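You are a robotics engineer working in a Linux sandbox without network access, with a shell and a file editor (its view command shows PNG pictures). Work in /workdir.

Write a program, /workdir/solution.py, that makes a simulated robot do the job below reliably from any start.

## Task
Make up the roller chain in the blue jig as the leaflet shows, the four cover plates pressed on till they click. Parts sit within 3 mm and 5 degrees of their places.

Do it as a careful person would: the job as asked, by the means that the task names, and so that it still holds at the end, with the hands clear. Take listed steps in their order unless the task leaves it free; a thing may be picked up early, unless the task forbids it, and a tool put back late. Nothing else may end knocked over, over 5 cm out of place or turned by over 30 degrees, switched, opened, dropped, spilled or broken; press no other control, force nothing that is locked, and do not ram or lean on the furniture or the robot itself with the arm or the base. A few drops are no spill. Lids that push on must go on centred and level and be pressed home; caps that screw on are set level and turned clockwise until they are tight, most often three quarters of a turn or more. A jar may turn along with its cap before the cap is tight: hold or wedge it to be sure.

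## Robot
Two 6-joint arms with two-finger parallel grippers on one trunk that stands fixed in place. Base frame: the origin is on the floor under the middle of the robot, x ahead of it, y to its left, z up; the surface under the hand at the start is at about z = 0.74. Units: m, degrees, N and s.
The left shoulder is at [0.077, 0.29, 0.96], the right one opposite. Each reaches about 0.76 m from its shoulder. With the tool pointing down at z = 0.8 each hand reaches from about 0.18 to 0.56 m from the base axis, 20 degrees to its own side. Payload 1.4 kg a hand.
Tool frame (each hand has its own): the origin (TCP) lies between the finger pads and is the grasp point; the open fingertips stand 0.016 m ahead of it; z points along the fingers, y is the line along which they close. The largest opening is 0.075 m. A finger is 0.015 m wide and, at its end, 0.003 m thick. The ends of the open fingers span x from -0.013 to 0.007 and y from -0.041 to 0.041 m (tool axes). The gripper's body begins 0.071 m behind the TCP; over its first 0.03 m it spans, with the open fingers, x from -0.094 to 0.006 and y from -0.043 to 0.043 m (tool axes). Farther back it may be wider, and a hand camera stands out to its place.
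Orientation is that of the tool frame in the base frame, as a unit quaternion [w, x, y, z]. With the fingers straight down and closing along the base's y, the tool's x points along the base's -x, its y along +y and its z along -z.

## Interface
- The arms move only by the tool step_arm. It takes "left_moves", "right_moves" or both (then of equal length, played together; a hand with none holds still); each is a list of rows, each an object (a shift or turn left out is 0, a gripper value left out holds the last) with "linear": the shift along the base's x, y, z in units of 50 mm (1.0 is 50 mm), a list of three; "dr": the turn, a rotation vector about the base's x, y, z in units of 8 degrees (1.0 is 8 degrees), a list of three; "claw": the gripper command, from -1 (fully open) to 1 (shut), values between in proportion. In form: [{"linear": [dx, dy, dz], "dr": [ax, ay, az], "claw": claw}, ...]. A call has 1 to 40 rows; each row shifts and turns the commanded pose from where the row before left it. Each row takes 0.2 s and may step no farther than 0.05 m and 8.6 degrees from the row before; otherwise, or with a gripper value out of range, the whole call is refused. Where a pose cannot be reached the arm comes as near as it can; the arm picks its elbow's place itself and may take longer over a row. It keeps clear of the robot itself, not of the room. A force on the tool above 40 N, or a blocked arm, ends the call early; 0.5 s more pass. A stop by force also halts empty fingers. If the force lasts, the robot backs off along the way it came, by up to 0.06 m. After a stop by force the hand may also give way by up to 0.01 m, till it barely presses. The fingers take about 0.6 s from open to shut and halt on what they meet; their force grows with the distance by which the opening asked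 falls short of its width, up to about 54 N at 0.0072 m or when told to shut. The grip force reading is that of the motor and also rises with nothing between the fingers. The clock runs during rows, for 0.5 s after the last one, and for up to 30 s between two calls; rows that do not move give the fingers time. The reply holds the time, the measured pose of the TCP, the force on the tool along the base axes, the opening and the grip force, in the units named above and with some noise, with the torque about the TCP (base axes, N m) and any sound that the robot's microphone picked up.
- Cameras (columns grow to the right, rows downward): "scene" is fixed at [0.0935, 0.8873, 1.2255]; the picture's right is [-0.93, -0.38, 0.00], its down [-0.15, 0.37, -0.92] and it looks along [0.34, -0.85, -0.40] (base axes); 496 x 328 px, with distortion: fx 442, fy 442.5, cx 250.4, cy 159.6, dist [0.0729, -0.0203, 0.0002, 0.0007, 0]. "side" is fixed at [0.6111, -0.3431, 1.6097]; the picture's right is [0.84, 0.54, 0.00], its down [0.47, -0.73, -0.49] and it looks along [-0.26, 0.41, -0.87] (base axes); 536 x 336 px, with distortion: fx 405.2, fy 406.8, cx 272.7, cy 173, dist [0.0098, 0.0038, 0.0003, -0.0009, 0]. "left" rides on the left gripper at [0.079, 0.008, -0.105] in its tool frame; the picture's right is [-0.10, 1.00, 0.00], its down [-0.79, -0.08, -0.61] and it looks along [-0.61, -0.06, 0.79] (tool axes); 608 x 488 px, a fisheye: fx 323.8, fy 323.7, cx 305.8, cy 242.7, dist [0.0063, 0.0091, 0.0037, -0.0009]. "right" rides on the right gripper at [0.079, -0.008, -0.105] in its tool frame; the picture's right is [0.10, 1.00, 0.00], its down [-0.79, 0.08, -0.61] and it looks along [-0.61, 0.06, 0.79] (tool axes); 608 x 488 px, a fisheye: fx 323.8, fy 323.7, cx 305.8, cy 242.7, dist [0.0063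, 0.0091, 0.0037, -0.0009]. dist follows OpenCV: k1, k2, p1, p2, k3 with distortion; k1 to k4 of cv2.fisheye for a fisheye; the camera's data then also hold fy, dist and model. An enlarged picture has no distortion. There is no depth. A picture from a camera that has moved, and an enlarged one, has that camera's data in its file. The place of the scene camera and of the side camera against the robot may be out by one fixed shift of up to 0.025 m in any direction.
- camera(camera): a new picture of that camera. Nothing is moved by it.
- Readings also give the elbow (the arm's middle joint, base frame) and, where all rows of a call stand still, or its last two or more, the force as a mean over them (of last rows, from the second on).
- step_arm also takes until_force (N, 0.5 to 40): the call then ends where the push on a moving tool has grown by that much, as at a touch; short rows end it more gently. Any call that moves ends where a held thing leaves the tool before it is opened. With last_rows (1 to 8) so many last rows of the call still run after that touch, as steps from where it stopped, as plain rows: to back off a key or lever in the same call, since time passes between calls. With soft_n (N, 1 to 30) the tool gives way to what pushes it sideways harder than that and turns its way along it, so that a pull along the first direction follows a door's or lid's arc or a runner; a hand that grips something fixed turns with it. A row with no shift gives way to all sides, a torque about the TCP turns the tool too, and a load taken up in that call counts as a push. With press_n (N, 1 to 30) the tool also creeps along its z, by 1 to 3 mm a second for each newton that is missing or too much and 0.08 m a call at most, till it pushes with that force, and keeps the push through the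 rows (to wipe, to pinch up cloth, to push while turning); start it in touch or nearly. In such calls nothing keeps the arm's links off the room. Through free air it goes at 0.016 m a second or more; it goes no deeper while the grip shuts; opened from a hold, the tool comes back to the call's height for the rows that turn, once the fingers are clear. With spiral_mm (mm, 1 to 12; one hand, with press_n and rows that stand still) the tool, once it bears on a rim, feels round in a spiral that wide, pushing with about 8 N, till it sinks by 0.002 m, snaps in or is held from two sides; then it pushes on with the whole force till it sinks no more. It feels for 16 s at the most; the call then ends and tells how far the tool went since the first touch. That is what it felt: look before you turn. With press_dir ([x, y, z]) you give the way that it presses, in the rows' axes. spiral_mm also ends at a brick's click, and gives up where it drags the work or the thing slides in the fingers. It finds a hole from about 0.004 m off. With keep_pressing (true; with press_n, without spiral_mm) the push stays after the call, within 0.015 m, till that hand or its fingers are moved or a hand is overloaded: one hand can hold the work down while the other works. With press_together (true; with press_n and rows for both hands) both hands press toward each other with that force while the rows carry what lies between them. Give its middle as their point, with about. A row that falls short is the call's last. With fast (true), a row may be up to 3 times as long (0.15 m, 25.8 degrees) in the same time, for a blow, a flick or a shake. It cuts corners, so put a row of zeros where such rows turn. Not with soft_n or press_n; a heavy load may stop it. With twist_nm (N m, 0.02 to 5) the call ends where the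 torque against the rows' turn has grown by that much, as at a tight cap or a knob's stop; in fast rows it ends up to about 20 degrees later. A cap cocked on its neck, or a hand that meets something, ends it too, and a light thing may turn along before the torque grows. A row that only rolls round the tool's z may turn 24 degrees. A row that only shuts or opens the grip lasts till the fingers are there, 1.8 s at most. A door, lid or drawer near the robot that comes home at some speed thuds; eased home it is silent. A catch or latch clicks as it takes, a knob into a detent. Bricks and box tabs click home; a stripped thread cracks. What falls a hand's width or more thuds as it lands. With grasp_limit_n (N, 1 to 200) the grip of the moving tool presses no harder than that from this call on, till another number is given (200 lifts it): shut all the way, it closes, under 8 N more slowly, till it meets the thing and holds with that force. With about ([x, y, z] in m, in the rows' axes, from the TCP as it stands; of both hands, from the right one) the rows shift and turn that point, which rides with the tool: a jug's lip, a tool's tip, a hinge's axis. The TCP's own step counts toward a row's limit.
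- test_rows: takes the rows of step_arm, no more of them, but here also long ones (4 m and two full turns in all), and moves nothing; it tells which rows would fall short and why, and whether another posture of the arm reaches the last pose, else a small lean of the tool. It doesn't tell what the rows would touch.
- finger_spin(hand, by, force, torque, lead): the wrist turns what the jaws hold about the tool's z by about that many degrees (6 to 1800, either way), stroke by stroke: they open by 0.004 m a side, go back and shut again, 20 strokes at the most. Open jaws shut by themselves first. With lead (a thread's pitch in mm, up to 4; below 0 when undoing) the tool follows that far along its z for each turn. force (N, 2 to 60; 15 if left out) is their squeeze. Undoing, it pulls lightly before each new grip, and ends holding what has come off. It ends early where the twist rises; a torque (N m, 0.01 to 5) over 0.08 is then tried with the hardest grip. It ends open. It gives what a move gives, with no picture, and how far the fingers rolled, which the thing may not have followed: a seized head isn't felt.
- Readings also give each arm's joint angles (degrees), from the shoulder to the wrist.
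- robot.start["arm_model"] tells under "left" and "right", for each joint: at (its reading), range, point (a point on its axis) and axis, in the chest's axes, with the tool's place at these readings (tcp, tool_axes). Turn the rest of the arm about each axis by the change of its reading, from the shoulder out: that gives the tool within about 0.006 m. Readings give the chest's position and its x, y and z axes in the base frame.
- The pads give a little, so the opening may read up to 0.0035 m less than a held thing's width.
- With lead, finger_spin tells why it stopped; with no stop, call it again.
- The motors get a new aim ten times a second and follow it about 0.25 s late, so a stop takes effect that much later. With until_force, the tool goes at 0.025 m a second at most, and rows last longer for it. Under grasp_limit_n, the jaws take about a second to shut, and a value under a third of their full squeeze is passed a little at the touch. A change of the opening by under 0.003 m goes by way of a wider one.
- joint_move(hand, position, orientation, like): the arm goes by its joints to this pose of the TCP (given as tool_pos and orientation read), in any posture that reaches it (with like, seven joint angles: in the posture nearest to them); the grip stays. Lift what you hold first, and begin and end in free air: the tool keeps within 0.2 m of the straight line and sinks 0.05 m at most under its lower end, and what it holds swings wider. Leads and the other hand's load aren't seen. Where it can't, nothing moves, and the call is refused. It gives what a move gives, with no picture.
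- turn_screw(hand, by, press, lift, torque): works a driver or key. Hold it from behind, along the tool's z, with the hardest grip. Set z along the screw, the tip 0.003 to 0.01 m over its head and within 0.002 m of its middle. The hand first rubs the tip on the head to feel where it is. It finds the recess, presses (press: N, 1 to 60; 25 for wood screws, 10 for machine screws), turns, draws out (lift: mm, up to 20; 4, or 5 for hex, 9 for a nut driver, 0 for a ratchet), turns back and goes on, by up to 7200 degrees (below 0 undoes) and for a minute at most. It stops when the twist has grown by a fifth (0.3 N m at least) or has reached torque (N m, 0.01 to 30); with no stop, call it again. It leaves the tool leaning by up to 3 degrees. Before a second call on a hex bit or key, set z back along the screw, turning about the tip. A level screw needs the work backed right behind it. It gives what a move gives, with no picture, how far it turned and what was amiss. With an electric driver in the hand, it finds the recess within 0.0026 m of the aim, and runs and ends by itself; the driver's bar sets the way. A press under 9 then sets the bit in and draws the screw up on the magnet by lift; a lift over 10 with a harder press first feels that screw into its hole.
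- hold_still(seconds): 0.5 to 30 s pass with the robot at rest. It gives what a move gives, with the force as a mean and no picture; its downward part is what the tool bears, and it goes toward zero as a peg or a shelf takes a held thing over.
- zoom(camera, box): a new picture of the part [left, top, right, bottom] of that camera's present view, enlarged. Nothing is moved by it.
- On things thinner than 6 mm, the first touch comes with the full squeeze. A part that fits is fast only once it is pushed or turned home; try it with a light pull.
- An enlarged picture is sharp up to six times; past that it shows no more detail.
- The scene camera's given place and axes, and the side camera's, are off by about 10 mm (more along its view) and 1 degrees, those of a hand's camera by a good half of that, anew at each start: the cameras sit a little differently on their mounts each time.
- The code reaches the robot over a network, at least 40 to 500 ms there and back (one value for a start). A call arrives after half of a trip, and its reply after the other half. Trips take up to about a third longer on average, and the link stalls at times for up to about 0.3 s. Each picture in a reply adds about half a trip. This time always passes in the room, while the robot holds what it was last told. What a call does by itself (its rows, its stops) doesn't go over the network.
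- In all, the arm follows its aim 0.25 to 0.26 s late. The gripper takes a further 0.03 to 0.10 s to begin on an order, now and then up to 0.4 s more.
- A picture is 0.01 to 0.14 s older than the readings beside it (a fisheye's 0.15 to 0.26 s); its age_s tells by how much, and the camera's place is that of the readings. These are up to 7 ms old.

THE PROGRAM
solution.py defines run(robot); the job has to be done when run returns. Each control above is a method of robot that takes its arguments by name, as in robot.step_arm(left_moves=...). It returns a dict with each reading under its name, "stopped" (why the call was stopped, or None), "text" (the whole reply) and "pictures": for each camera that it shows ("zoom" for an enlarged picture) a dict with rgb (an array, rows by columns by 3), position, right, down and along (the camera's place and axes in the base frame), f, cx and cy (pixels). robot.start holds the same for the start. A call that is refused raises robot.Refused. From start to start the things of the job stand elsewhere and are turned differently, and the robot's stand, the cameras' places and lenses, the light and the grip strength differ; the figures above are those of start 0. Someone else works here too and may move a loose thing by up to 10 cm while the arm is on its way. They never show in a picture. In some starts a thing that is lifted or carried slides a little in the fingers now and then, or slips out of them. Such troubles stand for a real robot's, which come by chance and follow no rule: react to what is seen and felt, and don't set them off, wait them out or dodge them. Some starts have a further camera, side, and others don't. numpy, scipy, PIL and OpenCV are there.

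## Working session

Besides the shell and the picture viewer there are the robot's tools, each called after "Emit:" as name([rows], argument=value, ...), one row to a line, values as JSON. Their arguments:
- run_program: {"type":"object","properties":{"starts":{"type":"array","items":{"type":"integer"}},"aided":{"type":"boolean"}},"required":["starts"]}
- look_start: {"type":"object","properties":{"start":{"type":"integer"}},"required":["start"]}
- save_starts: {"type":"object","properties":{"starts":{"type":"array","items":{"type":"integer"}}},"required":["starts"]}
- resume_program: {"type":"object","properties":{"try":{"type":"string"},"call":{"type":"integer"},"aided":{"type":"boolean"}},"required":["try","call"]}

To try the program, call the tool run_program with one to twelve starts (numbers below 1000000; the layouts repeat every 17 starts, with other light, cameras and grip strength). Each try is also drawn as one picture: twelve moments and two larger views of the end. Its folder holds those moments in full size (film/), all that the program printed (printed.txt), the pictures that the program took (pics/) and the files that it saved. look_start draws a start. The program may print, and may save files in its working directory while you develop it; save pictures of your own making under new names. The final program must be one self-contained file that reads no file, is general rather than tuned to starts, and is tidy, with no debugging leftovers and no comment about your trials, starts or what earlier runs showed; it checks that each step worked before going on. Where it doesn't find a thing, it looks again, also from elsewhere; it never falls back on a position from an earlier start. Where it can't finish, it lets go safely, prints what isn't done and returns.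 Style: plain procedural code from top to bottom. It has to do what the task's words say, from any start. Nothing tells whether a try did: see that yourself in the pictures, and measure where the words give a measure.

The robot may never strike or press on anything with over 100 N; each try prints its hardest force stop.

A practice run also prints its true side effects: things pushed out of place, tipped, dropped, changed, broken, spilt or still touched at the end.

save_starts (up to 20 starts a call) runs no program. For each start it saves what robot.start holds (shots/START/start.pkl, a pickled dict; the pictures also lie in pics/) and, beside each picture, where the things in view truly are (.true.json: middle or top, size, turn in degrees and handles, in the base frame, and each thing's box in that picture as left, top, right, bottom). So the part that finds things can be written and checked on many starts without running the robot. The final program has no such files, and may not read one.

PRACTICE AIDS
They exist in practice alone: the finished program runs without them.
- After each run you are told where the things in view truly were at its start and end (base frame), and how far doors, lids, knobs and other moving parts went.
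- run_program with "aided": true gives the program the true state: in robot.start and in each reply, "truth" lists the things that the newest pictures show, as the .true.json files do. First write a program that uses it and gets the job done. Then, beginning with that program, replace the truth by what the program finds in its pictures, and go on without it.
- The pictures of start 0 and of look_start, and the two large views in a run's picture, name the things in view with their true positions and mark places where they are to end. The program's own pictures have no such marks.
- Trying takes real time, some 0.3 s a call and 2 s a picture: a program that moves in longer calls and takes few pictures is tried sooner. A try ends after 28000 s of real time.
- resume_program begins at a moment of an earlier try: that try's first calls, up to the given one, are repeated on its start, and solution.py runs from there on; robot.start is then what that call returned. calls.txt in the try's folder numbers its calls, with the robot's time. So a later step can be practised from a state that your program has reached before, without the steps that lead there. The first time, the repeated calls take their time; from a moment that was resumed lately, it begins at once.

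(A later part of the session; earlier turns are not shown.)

```bash
cd /workdir; ls; wc -l src/*; cat build.sh; cat dev/plan1.py
```

```text
build.sh
dev
pics
runs
shots
solution.py
src
start0
  103 src/a_geometry.py
  174 src/b_shapes.py
  127 src/c_camera.py
  131 src/d_calibration.py
  182 src/e_finding.py
  239 src/f_planning.py
  183 src/g_moving.py
  178 src/h_handling.py
   81 src/i_job.py
 1398 total
#!/bin/sh
cd /workdir; cat src/[a-z]_*.py $@ > solution.py; python3 -c "import ast;ast.parse(open('solution.py').read())"; python3 -m pyflakes solution.py 2>/dev/null | head
exec(open('/workdir/dev/common.py').read())
for k in map(int,sys.argv[1:]):
    S=shot(k); hands=[new_hand(h,S) for h in HANDS]; things=true_things(k); t0=time.time(); out=[]
    for h in hands: h['origin']=at(-JIGS[k][0],-JIGS[k][1],-740)
    for kind,places,later in STEPS:
        places=list(places); n=0
        while places and n<12:
            n+=1; m=next_move(hands,kind,places,list(later),things)
            if m is None: out.append('FAIL %s %s'%(kind,places)); break
            t,y,h,g,spot=m; so=bulk_of([o for o in things if o is not t]); sp=leaflet_span(things); c=strain(h,t['pose'],g,so,sp)
            if spot is None:
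                out.append('%s%s%d:%d'%(kind[0],h['name'][0].upper(),g['tilt'],c+place_costs([h],kind,y,things)[0,2*(g['tilt']//5-1)])); t.update(pose=at(0,y,SEAT[kind]),placed=True); places.remove(y)
            else:
                out.append('[%s%s%d w%d c%d %d+%d (%d,%d)->(%d,%d l%d)]'%(kind[0],h['name'][0].upper(),g['tilt'],g['width'],g['cost'],c,strain(h,spot,g,so,sp),*t['pose'][:2,3],*spot[:2,3],lean_of(kind,spot))); t['pose']=settled(kind,spot)
    print(k,'%.0fs'%(time.time()-t0),' '.join(out),flush=True)
```

```bash
cd /workdir; cat src/a_*.py src/b_*.py
```

```text
"""Makes up the roller chain in the blue jig. Lengths are in mm, angles in degrees, poses are 4x4 matrices."""
import re
from functools import cache
from itertools import product

import cv2
import numpy as np
from numpy.linalg import inv, norm
from scipy.optimize import linear_sum_assignment
from scipy.spatial.transform import Rotation

HANDS = ('left', 'right')
UP = np.array([0., 0., 1.])


# ---------------------------------------------------------------- poses

def rot(turn):
    return cv2.Rodrigues(np.radians(np.array(turn, float)))[0]


def turn_of(R):
    return np.degrees(Rotation.from_matrix(R[:3, :3]).as_rotvec())


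def pose(R, p):
    T = np.eye(4)
    T[:3, :3], T[:3, 3] = R, p
    return T


def at(x, y, z, yaw=0):
    return pose(rot([0, 0, yaw]), [x, y, z])


def apply(T, points):
    return np.asarray(points) @ T[:3, :3].T + T[:3, 3]


def unit(v):
    return v / (norm(v, axis=-1, keepdims=True) + 1e-12)


def yaw_of(T):
    return np.degrees(np.arctan2(-T[0, 1], T[1, 1]))


def tilt_of(T):
    return np.degrees(np.arctan2(-T[2, 0], -T[2, 2]))


def nudged(T, step, pivot=None):
    """T shifted by step[:3] and turned by step[3:] about the pivot (its own origin if none is given)."""
    pivot = T[:3, 3] if pivot is None else pivot
    R = rot(step[3:])
    return pose(R, pivot + step[:3] - R @ pivot) @ T


def gap(A, B):
    """The step that takes pose A to pose B."""
    return np.r_[B[:3, 3] - A[:3, 3], turn_of(B[:3, :3] @ A[:3, :3].T)]


def raised(T, height):
    return at(0, 0, height) @ T


def hand_pose(p, yaw, tilt):
    """Yaw 0 has the camera toward the robot; tilt leans the fingers away from the camera's side."""
    return pose(rot([0, 0, yaw]) @ rot([0, 180 - tilt, 0]), p)


# ---------------------------------------------------------------- the arms

SHOULDER = {'left': np.array([60., 300., 960.]), 'right': np.array([60., -300., 960.])}
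UPPER_ARM, FOREARM = 264., 252.3


def arm(hand, T):
    """For a tool pose: the joint angles, a point on each joint's axis, the axes, and the arm's stretch."""
    x, z = T[:3, 0], T[:3, 2]
    wrist = T[:3, 3] - 166.5 * z - 43.4 * x
    out = unit((wrist - SHOULDER[hand]) * [1, 1, 0])
    across = np.array([-out[1], out[0], 0])
    link = unit(z - (z @ across) * across)
    shoulder, knuckle = SHOULDER[hand] + 20 * out, wrist - 74 * link
    span = knuckle - shoulder
    stretch = norm(span)
    bend = np.arccos(np.clip((stretch ** 2 - UPPER_ARM ** 2 - FOREARM ** 2) / (2 * UPPER_ARM * FOREARM), -1, 1))
    lean = np.arctan2(span @ out, span[2]) - np.arctan2(FOREARM * np.sin(bend), UPPER_ARM + FOREARM * np.cos(bend))
    elbow = shoulder + UPPER_ARM * (np.sin(lean) * out + np.cos(lean) * UP)
    bend += np.radians(13.8)
    normal = np.cross(across, link)
    joints = np.degrees([np.arctan2(out[1], out[0]), lean, bend,
                         np.arctan2(link @ out, link[2]) % (2 * np.pi) - lean - bend,
                         np.arcsin(z @ across), np.arctan2(np.cross(normal, x) @ z, normal @ x)])
    points = np.array([SHOULDER[hand], shoulder, elbow, knuckle, wrist, wrist])
    return joints, points, np.array([UP, across, across, across, -normal, z]), stretch


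def tool_reading(reply, hand):
    w, x, y, z = reply[hand + '_orientation']
    return pose(Rotation.from_quat([x, y, z, w]).as_matrix(), 1000 * np.array(reply[hand + '_tool_pos']))


# ---------------------------------------------------------------- shapes
# A thing's frame has its origin under its middle and y along its length; the jig's frame is the world's.
# An edge model has one row for each point on an edge: the point, and the edge's direction there.

PIN, ROLLER, PLATE = 'pin link', 'roller link', 'cover plate'
HEIGHT = {PIN: 39.5, ROLLER: 28.8, PLATE: 4.}
NUMBER = {PIN: 4, ROLLER: 5, PLATE: 4}
LYING_ROLL = {PIN: 102.3, ROLLER: 90.}
POCKETS = (-96., -32., 32., 96.)
POCKET_FLOOR, JIG_TOP, REST_TOP = 6.1, 10., 15.
SEAT = {PIN: POCKET_FLOOR, ROLLER: 10., PLATE: 38.9}
LET_GO = {PIN: 0., ROLLER: 13., PLATE: 5.}
LEAFLET_FOOT, LEAFLET_LEAN = 126., .4
TABLE_AREA = (-290, 250, -400, 470)


def loop(xy, z):
    along = unit(np.roll(xy, -1, 0) - np.roll(xy, 1, 0))
    return np.c_[xy, np.full(len(xy), z), along, np.zeros(len(xy))]


def ring(y, z, radius, count=20):
    angles = (np.arange(count) + .5) * 2 * np.pi / count
    return loop(np.c_[radius * np.cos(angles), y + radius * np.sin(angles)], z)


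def line(a, b, count):
    a, b = np.array(a, float), np.array(b, float)
    return np.c_[a + (np.arange(count)[:, None] + .5) / count * (b - a), np.tile(unit(b - a), (count, 1))]


def polygon(corners, z, counts):
    return np.vstack([line([*a, z], [*b, z], counts[i % len(counts)])
                      for i, (a, b) in enumerate(zip(corners, corners[1:] + corners[:1]))])


def rectangle(x0, x1, y0, y1, z, counts):
    return polygon([(x0, y0), (x1, y0), (x1, y1), (x0, y1)], z, counts)


def octagon(y, half_x, half_y, cut, z):
    half = [(half_x, half_y - cut), (half_x - cut, half_y), (cut - half_x, half_y), (-half_x, half_y - cut)]
    return polygon([(s * a, y + s * b) for s in (1, -1) for a, b in half], z, [3, 4, 3, 6])


@cache
def figure_eight(z, lobe=12.92, waist=9.12):
    """The outline that all side plates of the chain share."""
    fillet = (16 ** 2 + waist ** 2 - lobe ** 2) / (2 * (lobe - waist))
    joint = np.arctan2(16, waist + fillet)
    u = (np.arange(4) + .5) / 4 * joint
    v = (np.arange(11) + .5) / 11 * (np.pi / 2 + joint) - joint
    quarter = np.r_[np.c_[waist + fillet * (1 - np.cos(u)), fillet * np.sin(u)],
                    np.c_[lobe * np.cos(v), 16 + lobe * np.sin(v)]]
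    half = np.r_[quarter, quarter[::-1] * [-1, 1]]
    return loop(np.r_[half, -half], z)


def faces(outline, eye):
    """Which points of an anticlockwise outline have their outer wall turned to the eye."""
    return ((eye[:2] - outline[:, :2]) * np.c_[outline[:, 4], -outline[:, 3]]).sum(1) > 0


def flanks(y, radius, z0, z1, eye, count):
    """The two lines that bound an upright cylinder as seen from the eye."""
    toward, spread = np.arctan2(eye[1] - y, eye[0]), np.arccos(min(1, radius / np.hypot(eye[1] - y, eye[0])))
    feet = [(radius * np.cos(a), y + radius * np.sin(a)) for a in (toward - spread, toward + spread)]
    return [line([*foot, z0], [*foot, z1], count) for foot in feet]


def cylinders(kind, T=np.eye(4)):
    """A part's bulk as upright cylinders: x, y, radius, bottom, top. They are wider where the part leans."""
    def plate(z0, z1):
        return [(s * y, r, z0, z1) for s in (1, -1) for y, r in ((16, 13), (8, 10.2), (3, 9.2))]
    top = HEIGHT[kind]
    rows = plate(0, 4.7 if kind == ROLLER else 3.8)
    if kind == PIN:
        rows += [(y, 5.15, 3, top - .5) for y in (-16, 16)]
    if kind == ROLLER:
        rows += plate(24.1, 28.7) + [(y, 9.5, 4, 25) for y in (-16, 16)]
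    y, radius, z0, z1 = np.array(rows, float).T
    middle = apply(T, np.c_[0 * y, y, (z0 + z1) / 2])
    lean, half = np.hypot(*T[:2, 2]), (z1 - z0) / 2
    rise = half * abs(T[2, 2]) + radius * lean
    return np.c_[middle[:, :2], radius + half * lean, middle[:, 2] - rise, middle[:, 2] + rise]


@cache
def hull(kind):
    """Points that span a part."""
    top = [ring(y, HEIGHT[PIN], 5) for y in (-16, 16)] if kind == PIN else [figure_eight(HEIGHT[kind])]
    return np.vstack([figure_eight(0), figure_eight(3.8), *top])[:, :3]


def rested(kind, R, x, y, floor=0.):
    """The pose of a part that is turned by R, has its middle over (x, y) and touches a floor."""
    middle = R @ [0, 0, HEIGHT[kind] / 2]
    return pose(R, [x - middle[0], y - middle[1], floor - (hull(kind) @ R[2]).min()])


def right_way_up(kind, T):
    """Roller links and plates are the same on both sides: of their two poses, the one that has z upward."""
    return T if kind == PIN or T[2, 2] > 0 else T @ pose(rot([0, 180, 0]), [0, 0, HEIGHT[kind]])


def lean_of(kind, T):
    return np.degrees(np.arccos(min(1, T[2, 2] if kind == PIN else abs(T[2, 2]))))


def middle_of(thing):
    return apply(thing['pose'], [0, 0, HEIGHT[thing['kind']] / 2])


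def hidden(points, eye, solids, shrink=.45):
    """Which points have one of the cylinders between them and the eye."""
    start, way = points[:, None], (eye - points)[:, None]
    low, high = np.sort([(level - start[..., 2]) / (way[..., 2] + 1e-9)
                         for level in (solids[:, 3] + shrink, solids[:, 4] - shrink)], 0)
    low = np.maximum(low, 0)
    offset = solids[:, :2] - start[..., :2]
    nearest = np.clip((offset * way[..., :2]).sum(-1) / ((way[..., :2] ** 2).sum(-1) + 1e-9), low, high)
    return ((low < high) & (norm(offset - nearest[..., None] * way[..., :2], axis=-1) < solids[:, 2] - shrink)).any(1)


def part_edges(kind, eye):
    """The edges that a part shows to an eye (given in the part's frame); rounded edges lie a little inside."""
    def side_plate(bottom, top):
        near = faces(figure_eight(0), eye)
        return [figure_eight(bottom)[near | (eye[2] < bottom)], figure_eight(top)[near | (eye[2] > top)]]

    edges = side_plate(.2, 4.7) + side_plate(24.1, 28.65) if kind == ROLLER else side_plate(.2, 3.73)
    for y in (-16, 16):
        if kind == PIN:
            edges += flanks(y, 5.15, 6, 36, eye, 12) + [ring(y, 39.5, 3.88, 14), ring(y, 3.8, 5.15, 12)]
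        if kind == ROLLER:
            edges += flanks(y, 9.5, 5.5, 23.5, eye, 7) + [ring(y, 28.65, 6.55), ring(y, .2, 6.55)]
        if kind == PLATE:
            edges += [ring(y, 3.73 if eye[2] > 2 else .2, 6.1)]
    edges = np.vstack(edges)
    return edges[~hidden(edges[:, :3], eye, cylinders(kind))]


def jig_outline(eye):
    outline = rectangle(-29.9, 29.9, -179.2, 179.2, JIG_TOP, [16, 70])
    outline[faces(outline, eye), 2] = 0
    return outline


def jig_edges(eye):
    """The jig's outline, its screws, and of each pocket the near rim and the foot of the far wall."""
    edges = [jig_outline(eye), ring(-169.25, 11.1, 4.2, 10), ring(169.25, 11.1, 4.2, 10)]
    for y in POCKETS:
        rim, floor = octagon(y, 14.1, 30.35, 6.2, JIG_TOP), octagon(y, 13.9, 29.85, 6.05, POCKET_FLOOR)
        edges.append(np.where(faces(rim, eye)[:, None], rim, floor))
    return np.vstack(edges)


def finger_edges(width):
    """The outline of both fingers' ends as the hand's camera sees it, in the tool's frame."""
    outline = np.array([(-47.3, 1.5, -35), (-28.6, .6, -10), (-16.8, 0, 3), (-5.9, 0, 16), (5, 0, 16), (5, 2.2, 16),
                        (7, 2.3, 10), (7.3, 3.6, 3), (7.3, 4.9, -6), (9.1, 8.6, -22), (10.5, 18, -45)]) + [0, width / 2 + 1, 0]
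    return np.vstack([line(a * side, b * side, count) for side in ([1, 1, 1], [1, -1, 1])
                      for a, b, count in zip(outline, outline[1:], (6, 6, 8, 6, 3, 5, 5, 5, 6, 6))])


def finger_bulk(width):
    """For each finger, points on its edges, in the tool's frame."""
    levels = np.array([(16, -6, 5, 2.5), (10, -11, 7, 3), (3, -17, 7, 4), (-8, -27, 7.5, 5.5), (-22, -38, 9, 9), (-40, -55, 10, 17),
                       (-56, -94, 11, 23)])
    finger = np.array([(x, width / 2 + y, z) for z, back, front, thick in levels
                       for x in np.linspace(back, front, 5) for y in (0, thick)])
    return finger, finger * [1, -1, 1]
```

```bash
cd /workdir; cat src/f_*.py
```

```text
# ---------------------------------------------------------------- choosing grips
# A grip is the tool's pose in the part's frame. Parts go into the jig gripped by their two ends. One that can't be
# taken so, or not by a hand that reaches its place, is first set down somewhere handier.

OPEN = 75.
PAD = np.array([(-10, -22), (-10, 10), (-6, 16), (5, 16), (7, 10), (8, -22)])
GRIP_LEVELS = {PIN: (22., 31.), ROLLER: (18., 26.4), PLATE: (-2., 2.)}
GRIP_WIDTHS = {PIN: (42.3, 10.3), ROLLER: (58., 26.), PLATE: (58., 26.)}
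JOINT_RANGES = np.array([(-170, 170), (-88, 118), (2, 175), (-88, 88), (-88, 88), (-118, 118)])
FULL_STRETCH = 513.
TILTS = (-25, -12, 5, 15, 25, 35, 45, 52, 57, 61)
DETOUR = 40.


def pad_pose(tilt, tips, contact):
    """The tool with its lowest point at the height `tips`, and the pads centred on the origin at the height `contact`."""
    T = hand_pose([0, 0, 0], 0, tilt)
    pad = apply(T, np.c_[PAD[:, 0], 0 * PAD[:, 0], PAD[:, 1]])
    pad[:, 2] -= (lowest := pad[:, 2].min())
    level = contact - tips
    ends = [a[0] + (b[0] - a[0]) * (level - a[2]) / (b[2] - a[2])
            for a, b in zip(pad, np.roll(pad, -1, 0)) if (a[2] > level) != (b[2] > level)]
    return at(-np.mean(ends), 0, tips - lowest) @ T


def end_grips(kind, on_table):
    """Grips that close on an upright part's two ends; a plate that lies on the table is taken with the very tips."""
    flat = kind == PLATE and on_table
    levels, width = (0., 2.5) if flat else GRIP_LEVELS[kind], GRIP_WIDTHS[kind][0]
    return [dict(tool=at(0, 0, 0, flip) @ pad_pose(tilt, *levels), width=width, opening=min(OPEN, width + 22), tilt=tilt,
                 on_floor=flat, cost=0.) for tilt in range(5, 50, 5) for flip in (0, 180)]


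def pinches(kind):
    """Where the fingers can close on a part: the point between them, their direction and the width."""
    (length, across), top = GRIP_WIDTHS[kind], GRIP_LEVELS[kind][1]
    found = []
    for z in (top, top + 4.5) if kind == PIN else (top,):
        found += [((0, 0, z), (0, 1, 0), length)]
        found += [((0, end, z), rot([0, 0, skew])[0], across) for end in (-16, 16) for skew in (-25, 0, 25)]
    if kind != PLATE:
        found += [((0, 0, 2.2), (0, 1, 0), 58.)]
    if kind == ROLLER:
        found += [((0, 0, HEIGHT[kind] / 2), (0, 0, 1), HEIGHT[kind])]
    return found


def pinches_cleanly(kind, grip):
    """Whether nothing of the part meets the closing fingers before the pinch does."""
    x, y, z = apply(inv(grip['tool']), hull(kind)).T
    return not ((abs(y) > grip['width'] / 2 + 1.5) & (z < 19) & (x < 11) & (x > -9 - .85 * (16 - z))).any()


def all_grips(thing):
    """Grips on a part in any pose, as deep as the floor under it allows."""
    kind, T = thing['kind'], thing['pose']
    floor, deepest = apply(T, hull(kind))[:, 2].min(), 4. if kind == PLATE else 8.5
    if kind == PLATE and not on_table(thing) and not astray(thing):
        return end_grips(kind, False)
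    grips = []
    for (point, direction, width), side, tilt, tight in product(pinches(kind), (1, -1), TILTS, (False, True)):
        y = side * T[:3, :3] @ direction
        if abs(y[2]) > .6:
            continue
        x = unit(np.cross(y, UP))
        frame, opening = pose(np.c_[x, y, np.cross(x, y)], apply(T, point)), min(OPEN, width + (11 if tight else 22))
        bulk = hand_bulk(opening)
        heights = apply(frame @ pad_pose(tilt, -deepest, 0), bulk)[:, 2] - floor - np.where(bulk[:, 2] < -60, 3, 2 * (kind != PLATE))
        depth = min(deepest / (1 + tight), deepest + heights.min())
        grip = dict(tool=inv(T) @ frame @ pad_pose(tilt, -max(depth, 1), 0), width=width, opening=opening, tilt=tilt,
                    on_floor=kind == PLATE and depth < deepest + .5 + heights.min() < depth + 1,
                    cost=.8 * (deepest - depth) + 2 * (width < 30) + 3 * tight)
        if depth > (1.2 if kind == PLATE else 2.5) and pinches_cleanly(kind, grip):
            grips.append(grip)
    return grips


@cache
def hand_bulk(opening):
    """Points on the fingers, the gripper's body, the camera and the wrist, in the tool's frame."""
    body = [(x, y, z) for x in (-94, -60, -25, 11) for y in (-50, -25, 0, 25, 50) for z in (-62, -100)]
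    camera = [(x, y, z) for x, z in ((50, -90), (68, -114), (90, -96), (107, -119)) for y in (-22, 0, 22)]
    wrist = [(-43 + x, y, z) for x, y in ((-42, 0), (42, 0), (0, -42), (0, 42)) for z in (-140, -200)]
    return np.vstack([*finger_bulk(opening), body, camera, wrist])


def leaflet_span(things):
    """How far the leaflet may reach to either side: it ends before any part that stands in line with it."""
    beside = np.array([thing['pose'][1, 3] for thing in things if thing['pose'][0, 3] > LEAFLET_FOOT - 20])
    return max([-310, *(beside[beside < 0] + 55)]), min([310, *(beside[beside > 0] - 55)])


def clearance(points, solids, span):
    """The least room that points coming down from above have to parts and the leaflet."""
    x, y, z = points.T
    rooms = [np.maximum(LEAFLET_FOOT + LEAFLET_LEAN * z - x, np.maximum(span[0] - y, y - span[1]))]
    if len(solids):
        beside = norm(points[:, None, :2] - solids[:, :2], axis=-1) - solids[:, 2]
        rooms.append(np.maximum(beside, z[:, None] - solids[:, 4]))
    return min(room.min() for room in rooms)


def strain(hand, T, grip, solids, span):
    """How awkward it is to work with this grip on a part at T; infinite where it can't be done."""
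    tool = T @ grip['tool']
    if arm(hand['name'], inv(hand['origin']) @ tool)[3] > FULL_STRETCH + 45:
        return np.inf
    reading = reading_for(hand, tool, 1)
    (joints, _, _, stretch), above = arm(hand['name'], reading), arm(hand['name'], raised(reading, 50))[0]
    play = min(np.minimum(angles - JOINT_RANGES[:, 0], JOINT_RANGES[:, 1] - angles).min() + spare
               for angles, spare in ((joints, 0), (above, 5)))
    if stretch > FULL_STRETCH or play < 6:
        return np.inf
    bulk = hand_bulk(grip['opening'])
    points = apply(tool, bulk)
    x, y, z = points.T
    floor = np.where((abs(x) < 33) & (abs(y) < 183), np.where(abs(abs(y) - 144) < 12, 16, JIG_TOP), -5)
    room = min(clearance(points, solids[norm(solids[:, :2] - T[:2, 3], axis=1) < 210], span),
               (z - np.maximum(floor, 0) + 3)[bulk[:, 2] < -60].min())
    if room < 1 or (z - floor).min() < -1:
        return np.inf
    return (max(0, stretch - 478) / 8) ** 2 + (max(0, 25 - play) / 6) ** 2 + (max(0, 11 - room) / 2) ** 2


def pick_costs(hands, thing, grips, things):
    """For each hand and each grip, the cost of taking or leaving a part where it is."""
    solids, span = bulk_of([other for other in things if other is not thing]), leaflet_span(things + [thing])
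    return np.array([[strain(hand, thing['pose'], grip, solids, span) + ((grip['tilt'] - 12) / 16) ** 2 + grip['cost']
                      + 3 * sum(name == hand['name'] and abs(tilt - grip['tilt']) < 8 for name, tilt in thing.get('failed', []))
                      for grip in grips] for hand in hands])


def place_costs(hands, kind, y, things):
    """For each hand and each end grip, the cost of putting a part into the jig; it goes in either way round."""
    solids, span = bulk_of([thing for thing in things if not thing['placed']]), leaflet_span(things)
    T = at(0, y, SEAT[kind] + LET_GO[kind])
    return np.repeat([[strain(hand, T, grip, solids, span) for grip in end_grips(kind, False)[::2]] for hand in hands], 2, 1)


def on_table(thing):
    return thing['pose'][2, 3] < REST_TOP / 2


def direct_plan(hands, thing, placing, things):
    """The cheapest way to take a part straight to a place with these costs: cost, hand, grip."""
    grips = end_grips(thing['kind'], on_table(thing))
    costs = pick_costs(hands, thing, grips, things) + placing
    i, j = np.unravel_index(costs.argmin(), costs.shape)
    return costs[i, j], hands[i], grips[j]


def free_spots(things):
    solids, chosen = bulk_of(things), []
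    spots = np.array([(x, y) for x in range(-180, 91, 15) for y in range(-170, 331, 20) if abs(x) > 70 or y > 230])
    room = (norm(spots[:, None] - solids[:, :2], axis=-1) - solids[:, 2]).min(1, initial=200)
    for spot in spots[np.argsort(-room)][:(room > 40).sum()]:
        if len(chosen) < 16 and all(norm(spot - other) > 55 for other in chosen):
            chosen.append(spot)
    return chosen


def releases(kind, grip):
    """The poses in which a part in this grip may be let go over the origin, with the hand at yaw 0, and their costs.

    One that leans by less than 30 degrees falls upright; else it has to lie on its side."""
    level = tilt_of(grip['tool']) if kind == PIN else (tilt_of(grip['tool']) + 90) % 180 - 90
    for tilt in sorted({round(tilt) for tilt in (np.clip(level, -25, 61), np.clip(level, -15, 40), grip['tilt'])}):
        T = rested(kind, (hand_pose([0, 0, 0], 0, tilt) @ inv(grip['tool']))[:3, :3], 0, 0)
        drop, lean = max(0, -apply(T @ grip['tool'], finger_bulk(0)[0])[:, 2].min()), lean_of(kind, T)
        if lean < 30:
            yield raised(T, drop), drop + (lean / 9) ** 2
        elif kind != PLATE and abs(lean - LYING_ROLL[kind]) < 20 and abs(T[2, 1]) < .3:
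            yield raised(T, drop), drop + 3 * DETOUR


def settled(kind, T):
    """Where a part that is let go at T comes to rest."""
    return at(*T[:2, 3], 0, yaw_of(T)) if lean_of(kind, T) < 40 else T


def onward_cost(hands, thing, placing, things):
    """What is left to do for a part that has been set down. One on its side is best stood up near a shoulder, its top toward it."""
    if not astray(thing):
        return min(direct_plan(hands, thing, placing, things)[0], 2 * DETOUR)
    costs = []
    for hand in hands:
        way = (apply(hand['origin'], SHOULDER[hand['name']]) - middle_of(thing))[:2]
        facing = unit(way) @ unit(thing['pose'][:2, 2])
        costs.append(30 * (1 - (facing if thing['kind'] == PIN else abs(facing))) + (max(0, norm(way) - 330) / 30) ** 2)
    return min(costs)


def detour_plan(hands, thing, placing, things):
    """The cheapest way to move a part to a free spot from which it goes on best: cost, hand, grip, spot."""
    kind, others, grips = thing['kind'], [other for other in things if other is not thing], all_grips(thing)
    solids, span, spots = bulk_of(others), leaflet_span(things), free_spots(others)
    options = []
    for hand, costs in zip(hands, pick_costs(hands, thing, grips, things)):
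        takes = sorted(((cost + more, grip, T) for cost, grip in zip(costs, grips) if cost < np.inf
                        for T, more in releases(kind, grip)), key=lambda take: take[0])
        for cost, grip, T in takes[:8] + [take for take in takes[8:] if lean_of(kind, take[2]) > 40][:2]:
            for P in (at(*spot, 0, yaw) @ T for spot in spots for yaw in range(-100, 101, 20)):
                options.append((cost + strain(hand, P, grip, solids, span) + norm(gap(P, thing['pose'])[:2]) / 200, hand, grip, P))
    best, onward = (np.inf, None, None, None), {}
    for cost, hand, grip, P in sorted(options, key=lambda option: option[0]):
        if cost >= best[0]:
            break
        there = dict(kind=kind, pose=settled(kind, P), placed=False)
        key = *(middle_of(there) // 25), yaw_of(P) % (360 if astray(there) else 180) // 15
        if key not in onward:
            onward[key] = onward_cost(hands, there, placing, others)
        if cost + onward[key] < best[0]:
            best = cost + onward[key], hand, grip, P
    return best


def next_move(hands, kind, places, later, things):
    """Shares the loose parts of a kind among the places; gives the part, place, hand, grip and any spot on the way.

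    A part that has gone astray is set right first."""
    placing = [place_costs(hands, kind, y, things) for y in places + later]
    for thing in filter(astray, things):
        cost, *way = detour_plan(hands, thing, np.min(placing, 0) if thing['kind'] == kind else 0, things)
        if cost < np.inf:
            return thing, None, *way
    parts = [thing for thing in things if thing['kind'] == kind and not thing['placed'] and not astray(thing)]
    picking = [pick_costs(hands, part, end_grips(kind, on_table(part)), things) for part in parts]
    costs = np.array([[min((pick + place).min(), DETOUR) for place in placing] for pick in picking]).reshape(-1, len(placing))
    costs[:, :len(places)] -= 1000
    pairs = [(i, j) for i, j in zip(*linear_sum_assignment(costs)) if j < len(places)]
    for i, j in sorted(pairs, key=lambda pair: costs[pair]):
        cost, hand, grip = direct_plan(hands, parts[i], placing[j], things)
        if cost > DETOUR and (detour := detour_plan(hands, parts[i], placing[j], things))[0] < cost:
            return parts[i], places[j], *detour[1:]
        if cost < np.inf:
            return parts[i], places[j], hand, grip, None
    return None
```

```bash
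cd /workdir; cat src/g_*.py src/h_*.py
```

```text
# ---------------------------------------------------------------- moving and looking

STILL = np.zeros(6)
SLACK = np.array([.15, .4, .28, .24, .2, .12])
TRAVEL_HEIGHT = 100.
FINE = (8, 5, 3, 2, 1.5, 1.2, 1.2)
VIEWS = (((350, 130, 980), -10, 22), ((480, 280, 940), 0, 25), ((380, 300, 940), 0, 5), ((320, 90, 920), -20, 0),
         ((470, 80, 910), -15, 25), ((440, 400, 920), 15, 15), ((300, 260, 900), 0, -5), ((580, 300, 890), 0, 35))


def tool(hand):
    return true_tool(hand, hand['reading'])


def send(robot, hand, steps, opening=None, **options):
    """Plays steps, given in the base's axes, on one hand."""
    claw = {} if opening is None else {'claw': 1 - 2 * opening / OPEN}
    rows = [{'linear': (step[:3] / 50).tolist(), 'dr': (step[3:] / 8).tolist(), **claw} for step in steps]
    for first in range(0, len(rows), 40):
        reply = robot.step_arm(**{hand['name'] + '_moves': rows[first:first + 40]}, **options)
        hand.update(reading=tool_reading(reply, hand['name']), width=1000 * reply[hand['name'] + '_gripper_width'],
                    bearing=reply[hand['name'] + '_contact_force'][2])
        hand['clicked'] |= bool(re.search(r'heard:.*(snap|click)', reply['text']))
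        if reply['stopped']:
            break
    return reply


def within_reach(hand, reading):
    """A reading drawn in toward the shoulder as far as the arm needs."""
    for _ in range(4):
        excess = max(0, arm(hand['name'], reading)[3] - FULL_STRETCH)
        reading = at(*excess * unit((SHOULDER[hand['name']] - reading[:3, 3]) * [1, 1, 0])) @ reading
    return reading


def move(robot, hand, poses, opening=None, pace=35., touch=False, **options):
    """Leads the tool through poses in the world, with a short rest at each.

    A joint starts to turn only once its command is ahead of it by its slack, so the last pose is overshot by that much.
    What a move that is to touch something falls short is remembered, and taken back by the next move."""
    name, here, steps = hand['name'], hand['reading'], []
    goals = [here] + [within_reach(hand, reading_for(hand, T)) for T in poses]
    joints, points, axes, _ = arm(name, goals[-1])
    slack = SLACK * np.clip((joints - arm(name, goals[-2])[0]) / .25, -1, 1)
    for i in reversed(range(6)):
        goals[-1] = nudged(goals[-1], np.r_[0, 0, 0, (slack[i] - hand['slack'][i]) * axes[i]], points[i])
    for start, goal in zip(goals, goals[1:]):
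        whole = gap(start, goal)
        rows = int(max(norm(whole[:3]) / pace, norm(whole[3:]) / 7)) + 1
        path = [within_reach(hand, nudged(start, whole * k / rows)) for k in range(1, rows)] + [goal]
        steps += [gap(a, b) for a, b in zip([start] + path, path)] + [STILL]
    reply = send(robot, hand, steps, opening, **options)
    short = joints - arm(name, hand['reading'])[0]
    hand['slack'] = slack + short if touch or blocked(hand, poses[-1]) else np.clip(slack + short / 2, -2 * SLACK, 2 * SLACK)
    if reply['stopped']:
        hand['slack'] = np.zeros(6)
    return reply


def blocked(hand, T):
    """Whether the tool has come to bear on something above T."""
    return hand['bearing'] > 4 and tool(hand)[2, 3] > T[2, 3] + 2


def miss(step):
    """How much a step matters to a part: its height less than the rest."""
    return norm(step * [1, 1, .45, .4, .4, .5])


def steer(robot, hand, T, tolerance=.8, tries=6):
    """The joints stick and sag: corrects the move till the tool has come to T."""
    for _ in range(tries):
        if miss(gap(tool(hand), T)) < tolerance:
            return True
        if move(robot, hand, [T], pace=15.)['stopped'] or blocked(hand, T):
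            break
    return miss(gap(tool(hand), T)) < tolerance


def travel(robot, hand, T, opening=None):
    """Goes up, across above all the parts, and down to T. It keeps in front of the leaflet, and carries parts beside the chain."""
    here = tool(hand)
    up, over = [raised(P, max(0, TRAVEL_HEIGHT - P[2, 3])) for P in (here, T)]
    lanes = [min(P[0, 3], 70) for P in (up, over)]
    if hand['held']:
        behind = any(P[0, 3] > 30 and abs(P[1, 3]) < 200 for P in (up, over))
        lanes = [62, 62] if behind else [min(x, -70) for x in lanes]
    sideways = hand['found_jig'] and abs(up[1, 3] - over[1, 3]) > 25
    out, back = [at((x - P[0, 3]) * sideways, 0, 0) @ P for x, P in zip(lanes, (up, over))]
    middle = hand_pose((out[:3, 3] + back[:3, 3]) / 2, (yaw_of(up) + yaw_of(over)) / 2, (tilt_of(up) + tilt_of(over)) / 2)
    path = [up, out] + [middle] * int(abs(yaw_of(up) - yaw_of(over)) > 90) + [back, over, T]
    return move(robot, hand, [P for before, P in zip([here] + path, path) if miss(gap(before, P)) > 1e-3] or [T], opening)


def mirrored(hand, place, yaw, tilt):
    """The world's pose for one that is given for the left hand in the base's frame."""
    side = 1 if hand['name'] == 'left' else -1
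    return true_tool(hand, hand_pose(np.array(place) * [1, side, 1], yaw * side, tilt))


def park(robot, hand):
    T = mirrored(hand, (270, 400, 940), 0, 0)
    if norm(gap(tool(hand), T)[:3]) > 30:
        travel(robot, hand, T)


def whole_picture(robot, hand):
    return hand_picture(hand, robot.camera(camera=hand['name'])['pictures'][hand['name']])


def close_picture(robot, hand, point, half=135):
    """An enlarged picture round a point of the world."""
    uv = pixels(hand['lens'], apply(inv(tool(hand) @ hand['mount']), point))
    u, v = np.clip(uv, half, np.array(hand['lens']['rgb'].shape[1::-1]) - half).tolist()
    reply = robot.zoom(camera=hand['name'], box=[u - half, v - half, u + half, v + half])
    return hand_picture(hand, reply['pictures']['zoom'])


def refit(picture, thing, things, spread, guesses=()):
    """Corrects a thing's pose by an enlarged picture, trying other guesses if it fits badly; False if it isn't seen there."""
    def best_from(poses):
        return max((fit_part(picture, thing['kind'], T, spread, FINE[first:], solids) for T in poses for first in (0, 2)),
                   key=lambda result: result['score'])

    solids = bulk_of([other for other in things if other is not thing])
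    result = best_from([thing['pose']])
    if result['score'] < .68:
        result = best_from([thing['pose'], result['pose'], *guesses])
    if result['score'] > .45:
        thing.update(pose=result['pose'], score=result['score'])
    return result['score'] > .45


def count(kind, things):
    return sum(thing['kind'] == kind for thing in things)


def look(robot, hand, things, lost=None):
    """Looks round from where the hand is, and brings the hand's errors and the list of things up to date.

    A part of the kind `lost` is sought in every pose, and the likeliest finds are checked in enlarged pictures."""
    picture = whole_picture(robot, hand)
    hand['found_jig'] = hand['found_jig'] or place_jig_roughly(hand, picture)
    if not hand['found_jig']:
        return
    if hand['held']:
        mask(picture, apply(inv(hand['mount']) @ hand['hold'], hull(hand['held']['kind']) * [1.3, 1.15, 1.1]))
    sight_jig(hand, picture, things)
    if lost:
        for part in find_fallen(picture, lost, things, fallen_turns(lost), tiles_round(tool(hand)[:2, 3], 230))[:3]:
            half = np.clip(22000 / norm(eye_in(picture, part['pose'])), 55, 135)
            if (part['score'] > .42 and refit(close_picture(robot, hand, middle_of(part), half), part, things, sigmas(3, 3, 3, 8, 8, 8))
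                    and part['score'] > .58):
                things.append(part)
                break
    update_map(picture, things)


def seek(robot, hand, kind, points, things):
    """Looks down on one point of the table after the other till a lost part is found."""
    known = count(kind, things)
    for point in points:
        out = unit((point - apply(hand['origin'], SHOULDER[hand['name']]))[:2])
        x, y = point[:2] - 35 * out
        travel(robot, hand, hand_pose([min(x, 80), y, 125], np.degrees(np.arctan2(out[1], out[0])), 12), OPEN)
        look(robot, hand, things, kind)
        if count(kind, things) > known:
            break


def survey(robot, hands, things, views, lost=None):
    """Looks the table over with one hand after the other; if a kind is sought, only till one more of it is found."""
    known = count(lost, things)
    for hand, other in zip(hands, hands[::-1]):
        for view in views:
            if count(lost, things) > known:
                return
            park(robot, other)
            travel(robot, hand, mirrored(hand, *view), OPEN)
            look(robot, hand, things, lost)


# ---------------------------------------------------------------- handling the parts
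# A part that is in a hand is not in the list of things: it is the hand's 'held', and 'hold' is its pose in the tool's frame.

ENTRY = {PIN: JIG_TOP, ROLLER: POCKET_FLOOR + HEIGHT[PIN], PLATE: POCKET_FLOOR + HEIGHT[PIN]}
ENTERED = {PIN: 1.8, ROLLER: 3., PLATE: .5}


def holding(hand):
    return hand['held'] is not None and hand['width'] > 4


def take(robot, hand, thing, grip, things):
    """Picks up a loose part; False if it isn't where it was or the fingers don't get it."""
    planned = thing['pose']
    travel(robot, hand, raised(planned @ grip['tool'], 50), grip['opening'])
    look(robot, hand, things)
    if (all(other is not thing for other in things) or miss(gap(planned, thing['pose'])) > 12
            or pick_costs([hand], thing, [grip], things).min() == np.inf):
        return False
    spread, low = sigmas(2, 2, 2, *[3 if astray(thing) else 1] * 2, 2), 3 * grip['on_floor']
    for height in (25, low + 1, low, low):
        steer(robot, hand, raised(thing['pose'] @ grip['tool'], height), 1.8 if height > 10 else 1.)
        if not refit(close_picture(robot, hand, middle_of(thing)), thing, things, spread):
            move(robot, hand, [raised(tool(hand), 30)], pace=15.)
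            forget(things, thing)
            return False
        if miss(gap(tool(hand), raised(thing['pose'] @ grip['tool'], low))) < 1.3:
            break
    if grip['on_floor']:
        move(robot, hand, [raised(thing['pose'] @ grip['tool'], -3)], pace=2.5, touch=True)
    send(robot, hand, [STILL] * 4, 0.)
    if abs(hand['width'] - grip['width'] + 1.5) > 4:
        send(robot, hand, [STILL] * 4, grip['opening'])
        return False
    forget(things, thing)
    hand.update(held=thing, hold=inv(tool(hand)) @ thing['pose'], clicked=False)
    return True


def sight_held(robot, hand, things):
    """Measures the held part against the hand and against the jig. Gives the jig's pose as seen; None if the part isn't seen."""
    if not holding(hand):
        return None
    thing = hand['held']
    thing['pose'] = tool(hand) @ hand['hold']
    picture = close_picture(robot, hand, middle_of(thing) - [0, 0, 8])
    slides = [tool(hand) @ nudged(hand['hold'], np.array([x, 0, z, 0, turn, 0]), np.array([0, 0, 8]))
              for x in (-5, 0, 5) for z in (0, 6) for turn in (-14, 0, 14)]
    if not refit(picture, thing, things, sigmas(2, 2, 2, 3, 3, 3), slides):
        return None
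    hand['hold'] = hand['mount'] @ inv(picture['pose']) @ thing['pose']
    jig = sight_jig(hand, picture, things + [thing])
    return np.eye(4) if jig is None else jig


def seat_of(kind, y, things):
    """Where a part belongs in the jig; one that goes on pins follows where these truly stand."""
    ends = np.array([[0, y - 16], [0, y + 16]], float)
    pins = [apply(thing['pose'], [0, end, HEIGHT[PIN]])[:2] for thing in things
            if thing['placed'] and thing['kind'] == PIN and kind != PIN for end in (-16, 16)]
    shifts = [[pin - end for pin in pins if norm(pin - end) < 6] for end in ends]
    along = np.mean([shift[0][1] for shift in shifts if shift] or [0])
    a, b = [end + [shift[0][0] if shift else 0, along] for end, shift in zip(ends, shifts)]
    return at(*(a + b) / 2, SEAT[kind], np.degrees(np.arctan2(a[0] - b[0], b[1] - a[1])))


def let_go(robot, hand):
    send(robot, hand, [STILL] * 3, min(OPEN, hand['width'] + 8))
    hand['held'] = None
    move(robot, hand, [raised(tool(hand), 30)], pace=15.)


def engage(robot, hand, seat, things):
    """Lines the held part up by sight and lowers it till it has entered its seat. Gives the jig's pose as seen, or None."""
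    def tool_at(height):
        return jig @ raised(seat, height - seat[2, 3]) @ inv(hand['hold'])

    def offset():
        return gap(seat, inv(jig) @ tool(hand) @ hand['hold'])

    entry, jig = ENTRY[hand['held']['kind']], np.eye(4)
    entered = entry - ENTERED[hand['held']['kind']] - seat[2, 3]
    travel(robot, hand, tool_at(entry + 18))
    if (jig := sight_held(robot, hand, things)) is None:
        return None
    for _ in range(6):
        steer(robot, hand, tool_at(entry + 3), 1.2, 3)
        if (jig := sight_held(robot, hand, things)) is None:
            return None
        for _ in range(2):
            steer(robot, hand, tool_at(entry + 2.5), .75, 6)
            move(robot, hand, [tool_at(entry - 6)], pace=2.5, touch=True)
            if offset()[2] < entered + .7:
                if (jig := sight_held(robot, hand, things)) is None:
                    return None
                if offset()[2] < entered and norm(offset()[:2]) < 2:
                    return jig
    return None


def put_in(robot, hand, y, things):
    """Sets the held part into its place in the jig; False if it didn't get there."""
    thing, kind = hand['held'], hand['held']['kind']
    seat = same_way(seat_of(kind, y, things), hand_pose([0, 0, 0], 0, 0) @ hand['hold'])
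    jig = engage(robot, hand, seat, things)
    if jig is None:
        return False
    if kind == ROLLER:
        steer(robot, hand, jig @ raised(seat, LET_GO[kind]) @ inv(hand['hold']), 1.3, 3)
    let_go(robot, hand)
    thing.update(pose=raised(seat, 1.5 * (kind == PLATE)), clicked=hand['clicked'])
    things.append(thing)
    if check_seated(robot, hand, thing, seat, things):
        return True
    if kind != PIN and norm(gap(thing['pose'], seat)[:2]) < 4:
        press(robot, hand, thing, thing['pose'][2, 3] - seat[2, 3] + 3, things)
    return check_seated(robot, hand, thing, seat, things)


def check_seated(robot, hand, thing, seat, things):
    """Measures a part that should lie in its seat, and marks it as placed if it does; a plate may still stand a little high."""
    picture = close_picture(robot, hand, middle_of(thing))
    jig = sight_jig(hand, picture, things)
    picture['pose'] = inv(np.eye(4) if jig is None else jig) @ picture['pose']
    seen = refit(picture, thing, things, sigmas(1.5, 1.5, 2, 3, 3, 3), [raised(seat, z) for z in (0, 4, 9, 15)])
    off = gap(seat, thing['pose'])
    thing['placed'] = seen and norm(off[:2]) < 2.5 and off[2] < (5.5 if thing['kind'] == PLATE else 1.8) and abs(off[3:]).max() < 4.5
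    return thing['placed']


def put_down(robot, hand, spot, things):
    """Sets the held part down on a spot; False if something else has come to stand there, or the part is lost."""
    thing = hand['held']
    travel(robot, hand, raised(spot, 50) @ inv(hand['hold']))
    if not holding(hand):
        return False
    look(robot, hand, things)
    if any(apart(other, dict(thing, pose=spot)) < 40 for other in things):
        return False
    steer(robot, hand, raised(spot, 15) @ inv(hand['hold']), 2., 2)
    sight_held(robot, hand, things)
    if not holding(hand):
        return False
    steer(robot, hand, raised(spot, 4) @ inv(hand['hold']), 1.5, 3)
    move(robot, hand, [raised(spot, -3) @ inv(hand['hold'])], pace=2.5, touch=True)
    let_go(robot, hand)
    thing.update(pose=settled(thing['kind'], spot), failed=thing.get('failed', []))
    things.append(thing)
    return True


def press_plan(hands, thing, things):
    """The hand that best presses on the middle of a part in the jig, and the pose at which its shut fingertips touch it."""
    top, solids = at(*thing['pose'][:2, 3], thing['pose'][2, 3] + HEIGHT[thing['kind']]), bulk_of(loose(things, thing))
    _, hand, tilt = min(((strain(hand, top, dict(tool=pad_pose(tilt, 0, .3), opening=0.), solids, leaflet_span(things))
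                          + ((tilt - 8) / 16) ** 2, hand, tilt) for hand in hands for tilt in range(0, 50, 5)),
                        key=lambda option: option[0])
    return hand, top @ pad_pose(tilt, 0, .3)


def loose(things, but=None):
    return [thing for thing in things if not thing['placed'] and thing is not but]


def press(robot, hand, thing, depth, things):
    """Presses on a part with the shut fingertips, aiming this far below its top: the soft joints make some 0.7 N of each mm."""
    touch = press_plan([hand], thing, things)[1]
    hand['clicked'] = False
    travel(robot, hand, raised(touch, 30), 0.)
    jig = sight_jig(hand, close_picture(robot, hand, middle_of(thing)), things)
    touch = touch if jig is None else jig @ touch
    steer(robot, hand, raised(touch, 5), 1.2)
    move(robot, hand, [raised(touch, -depth)] * 2, pace=2.5, touch=True)
    move(robot, hand, [raised(touch, 5), raised(touch, 30)], pace=10.)
    send(robot, hand, [STILL] * 3, 60.)
    thing['clicked'] = thing.get('clicked', False) or hand['clicked']
```

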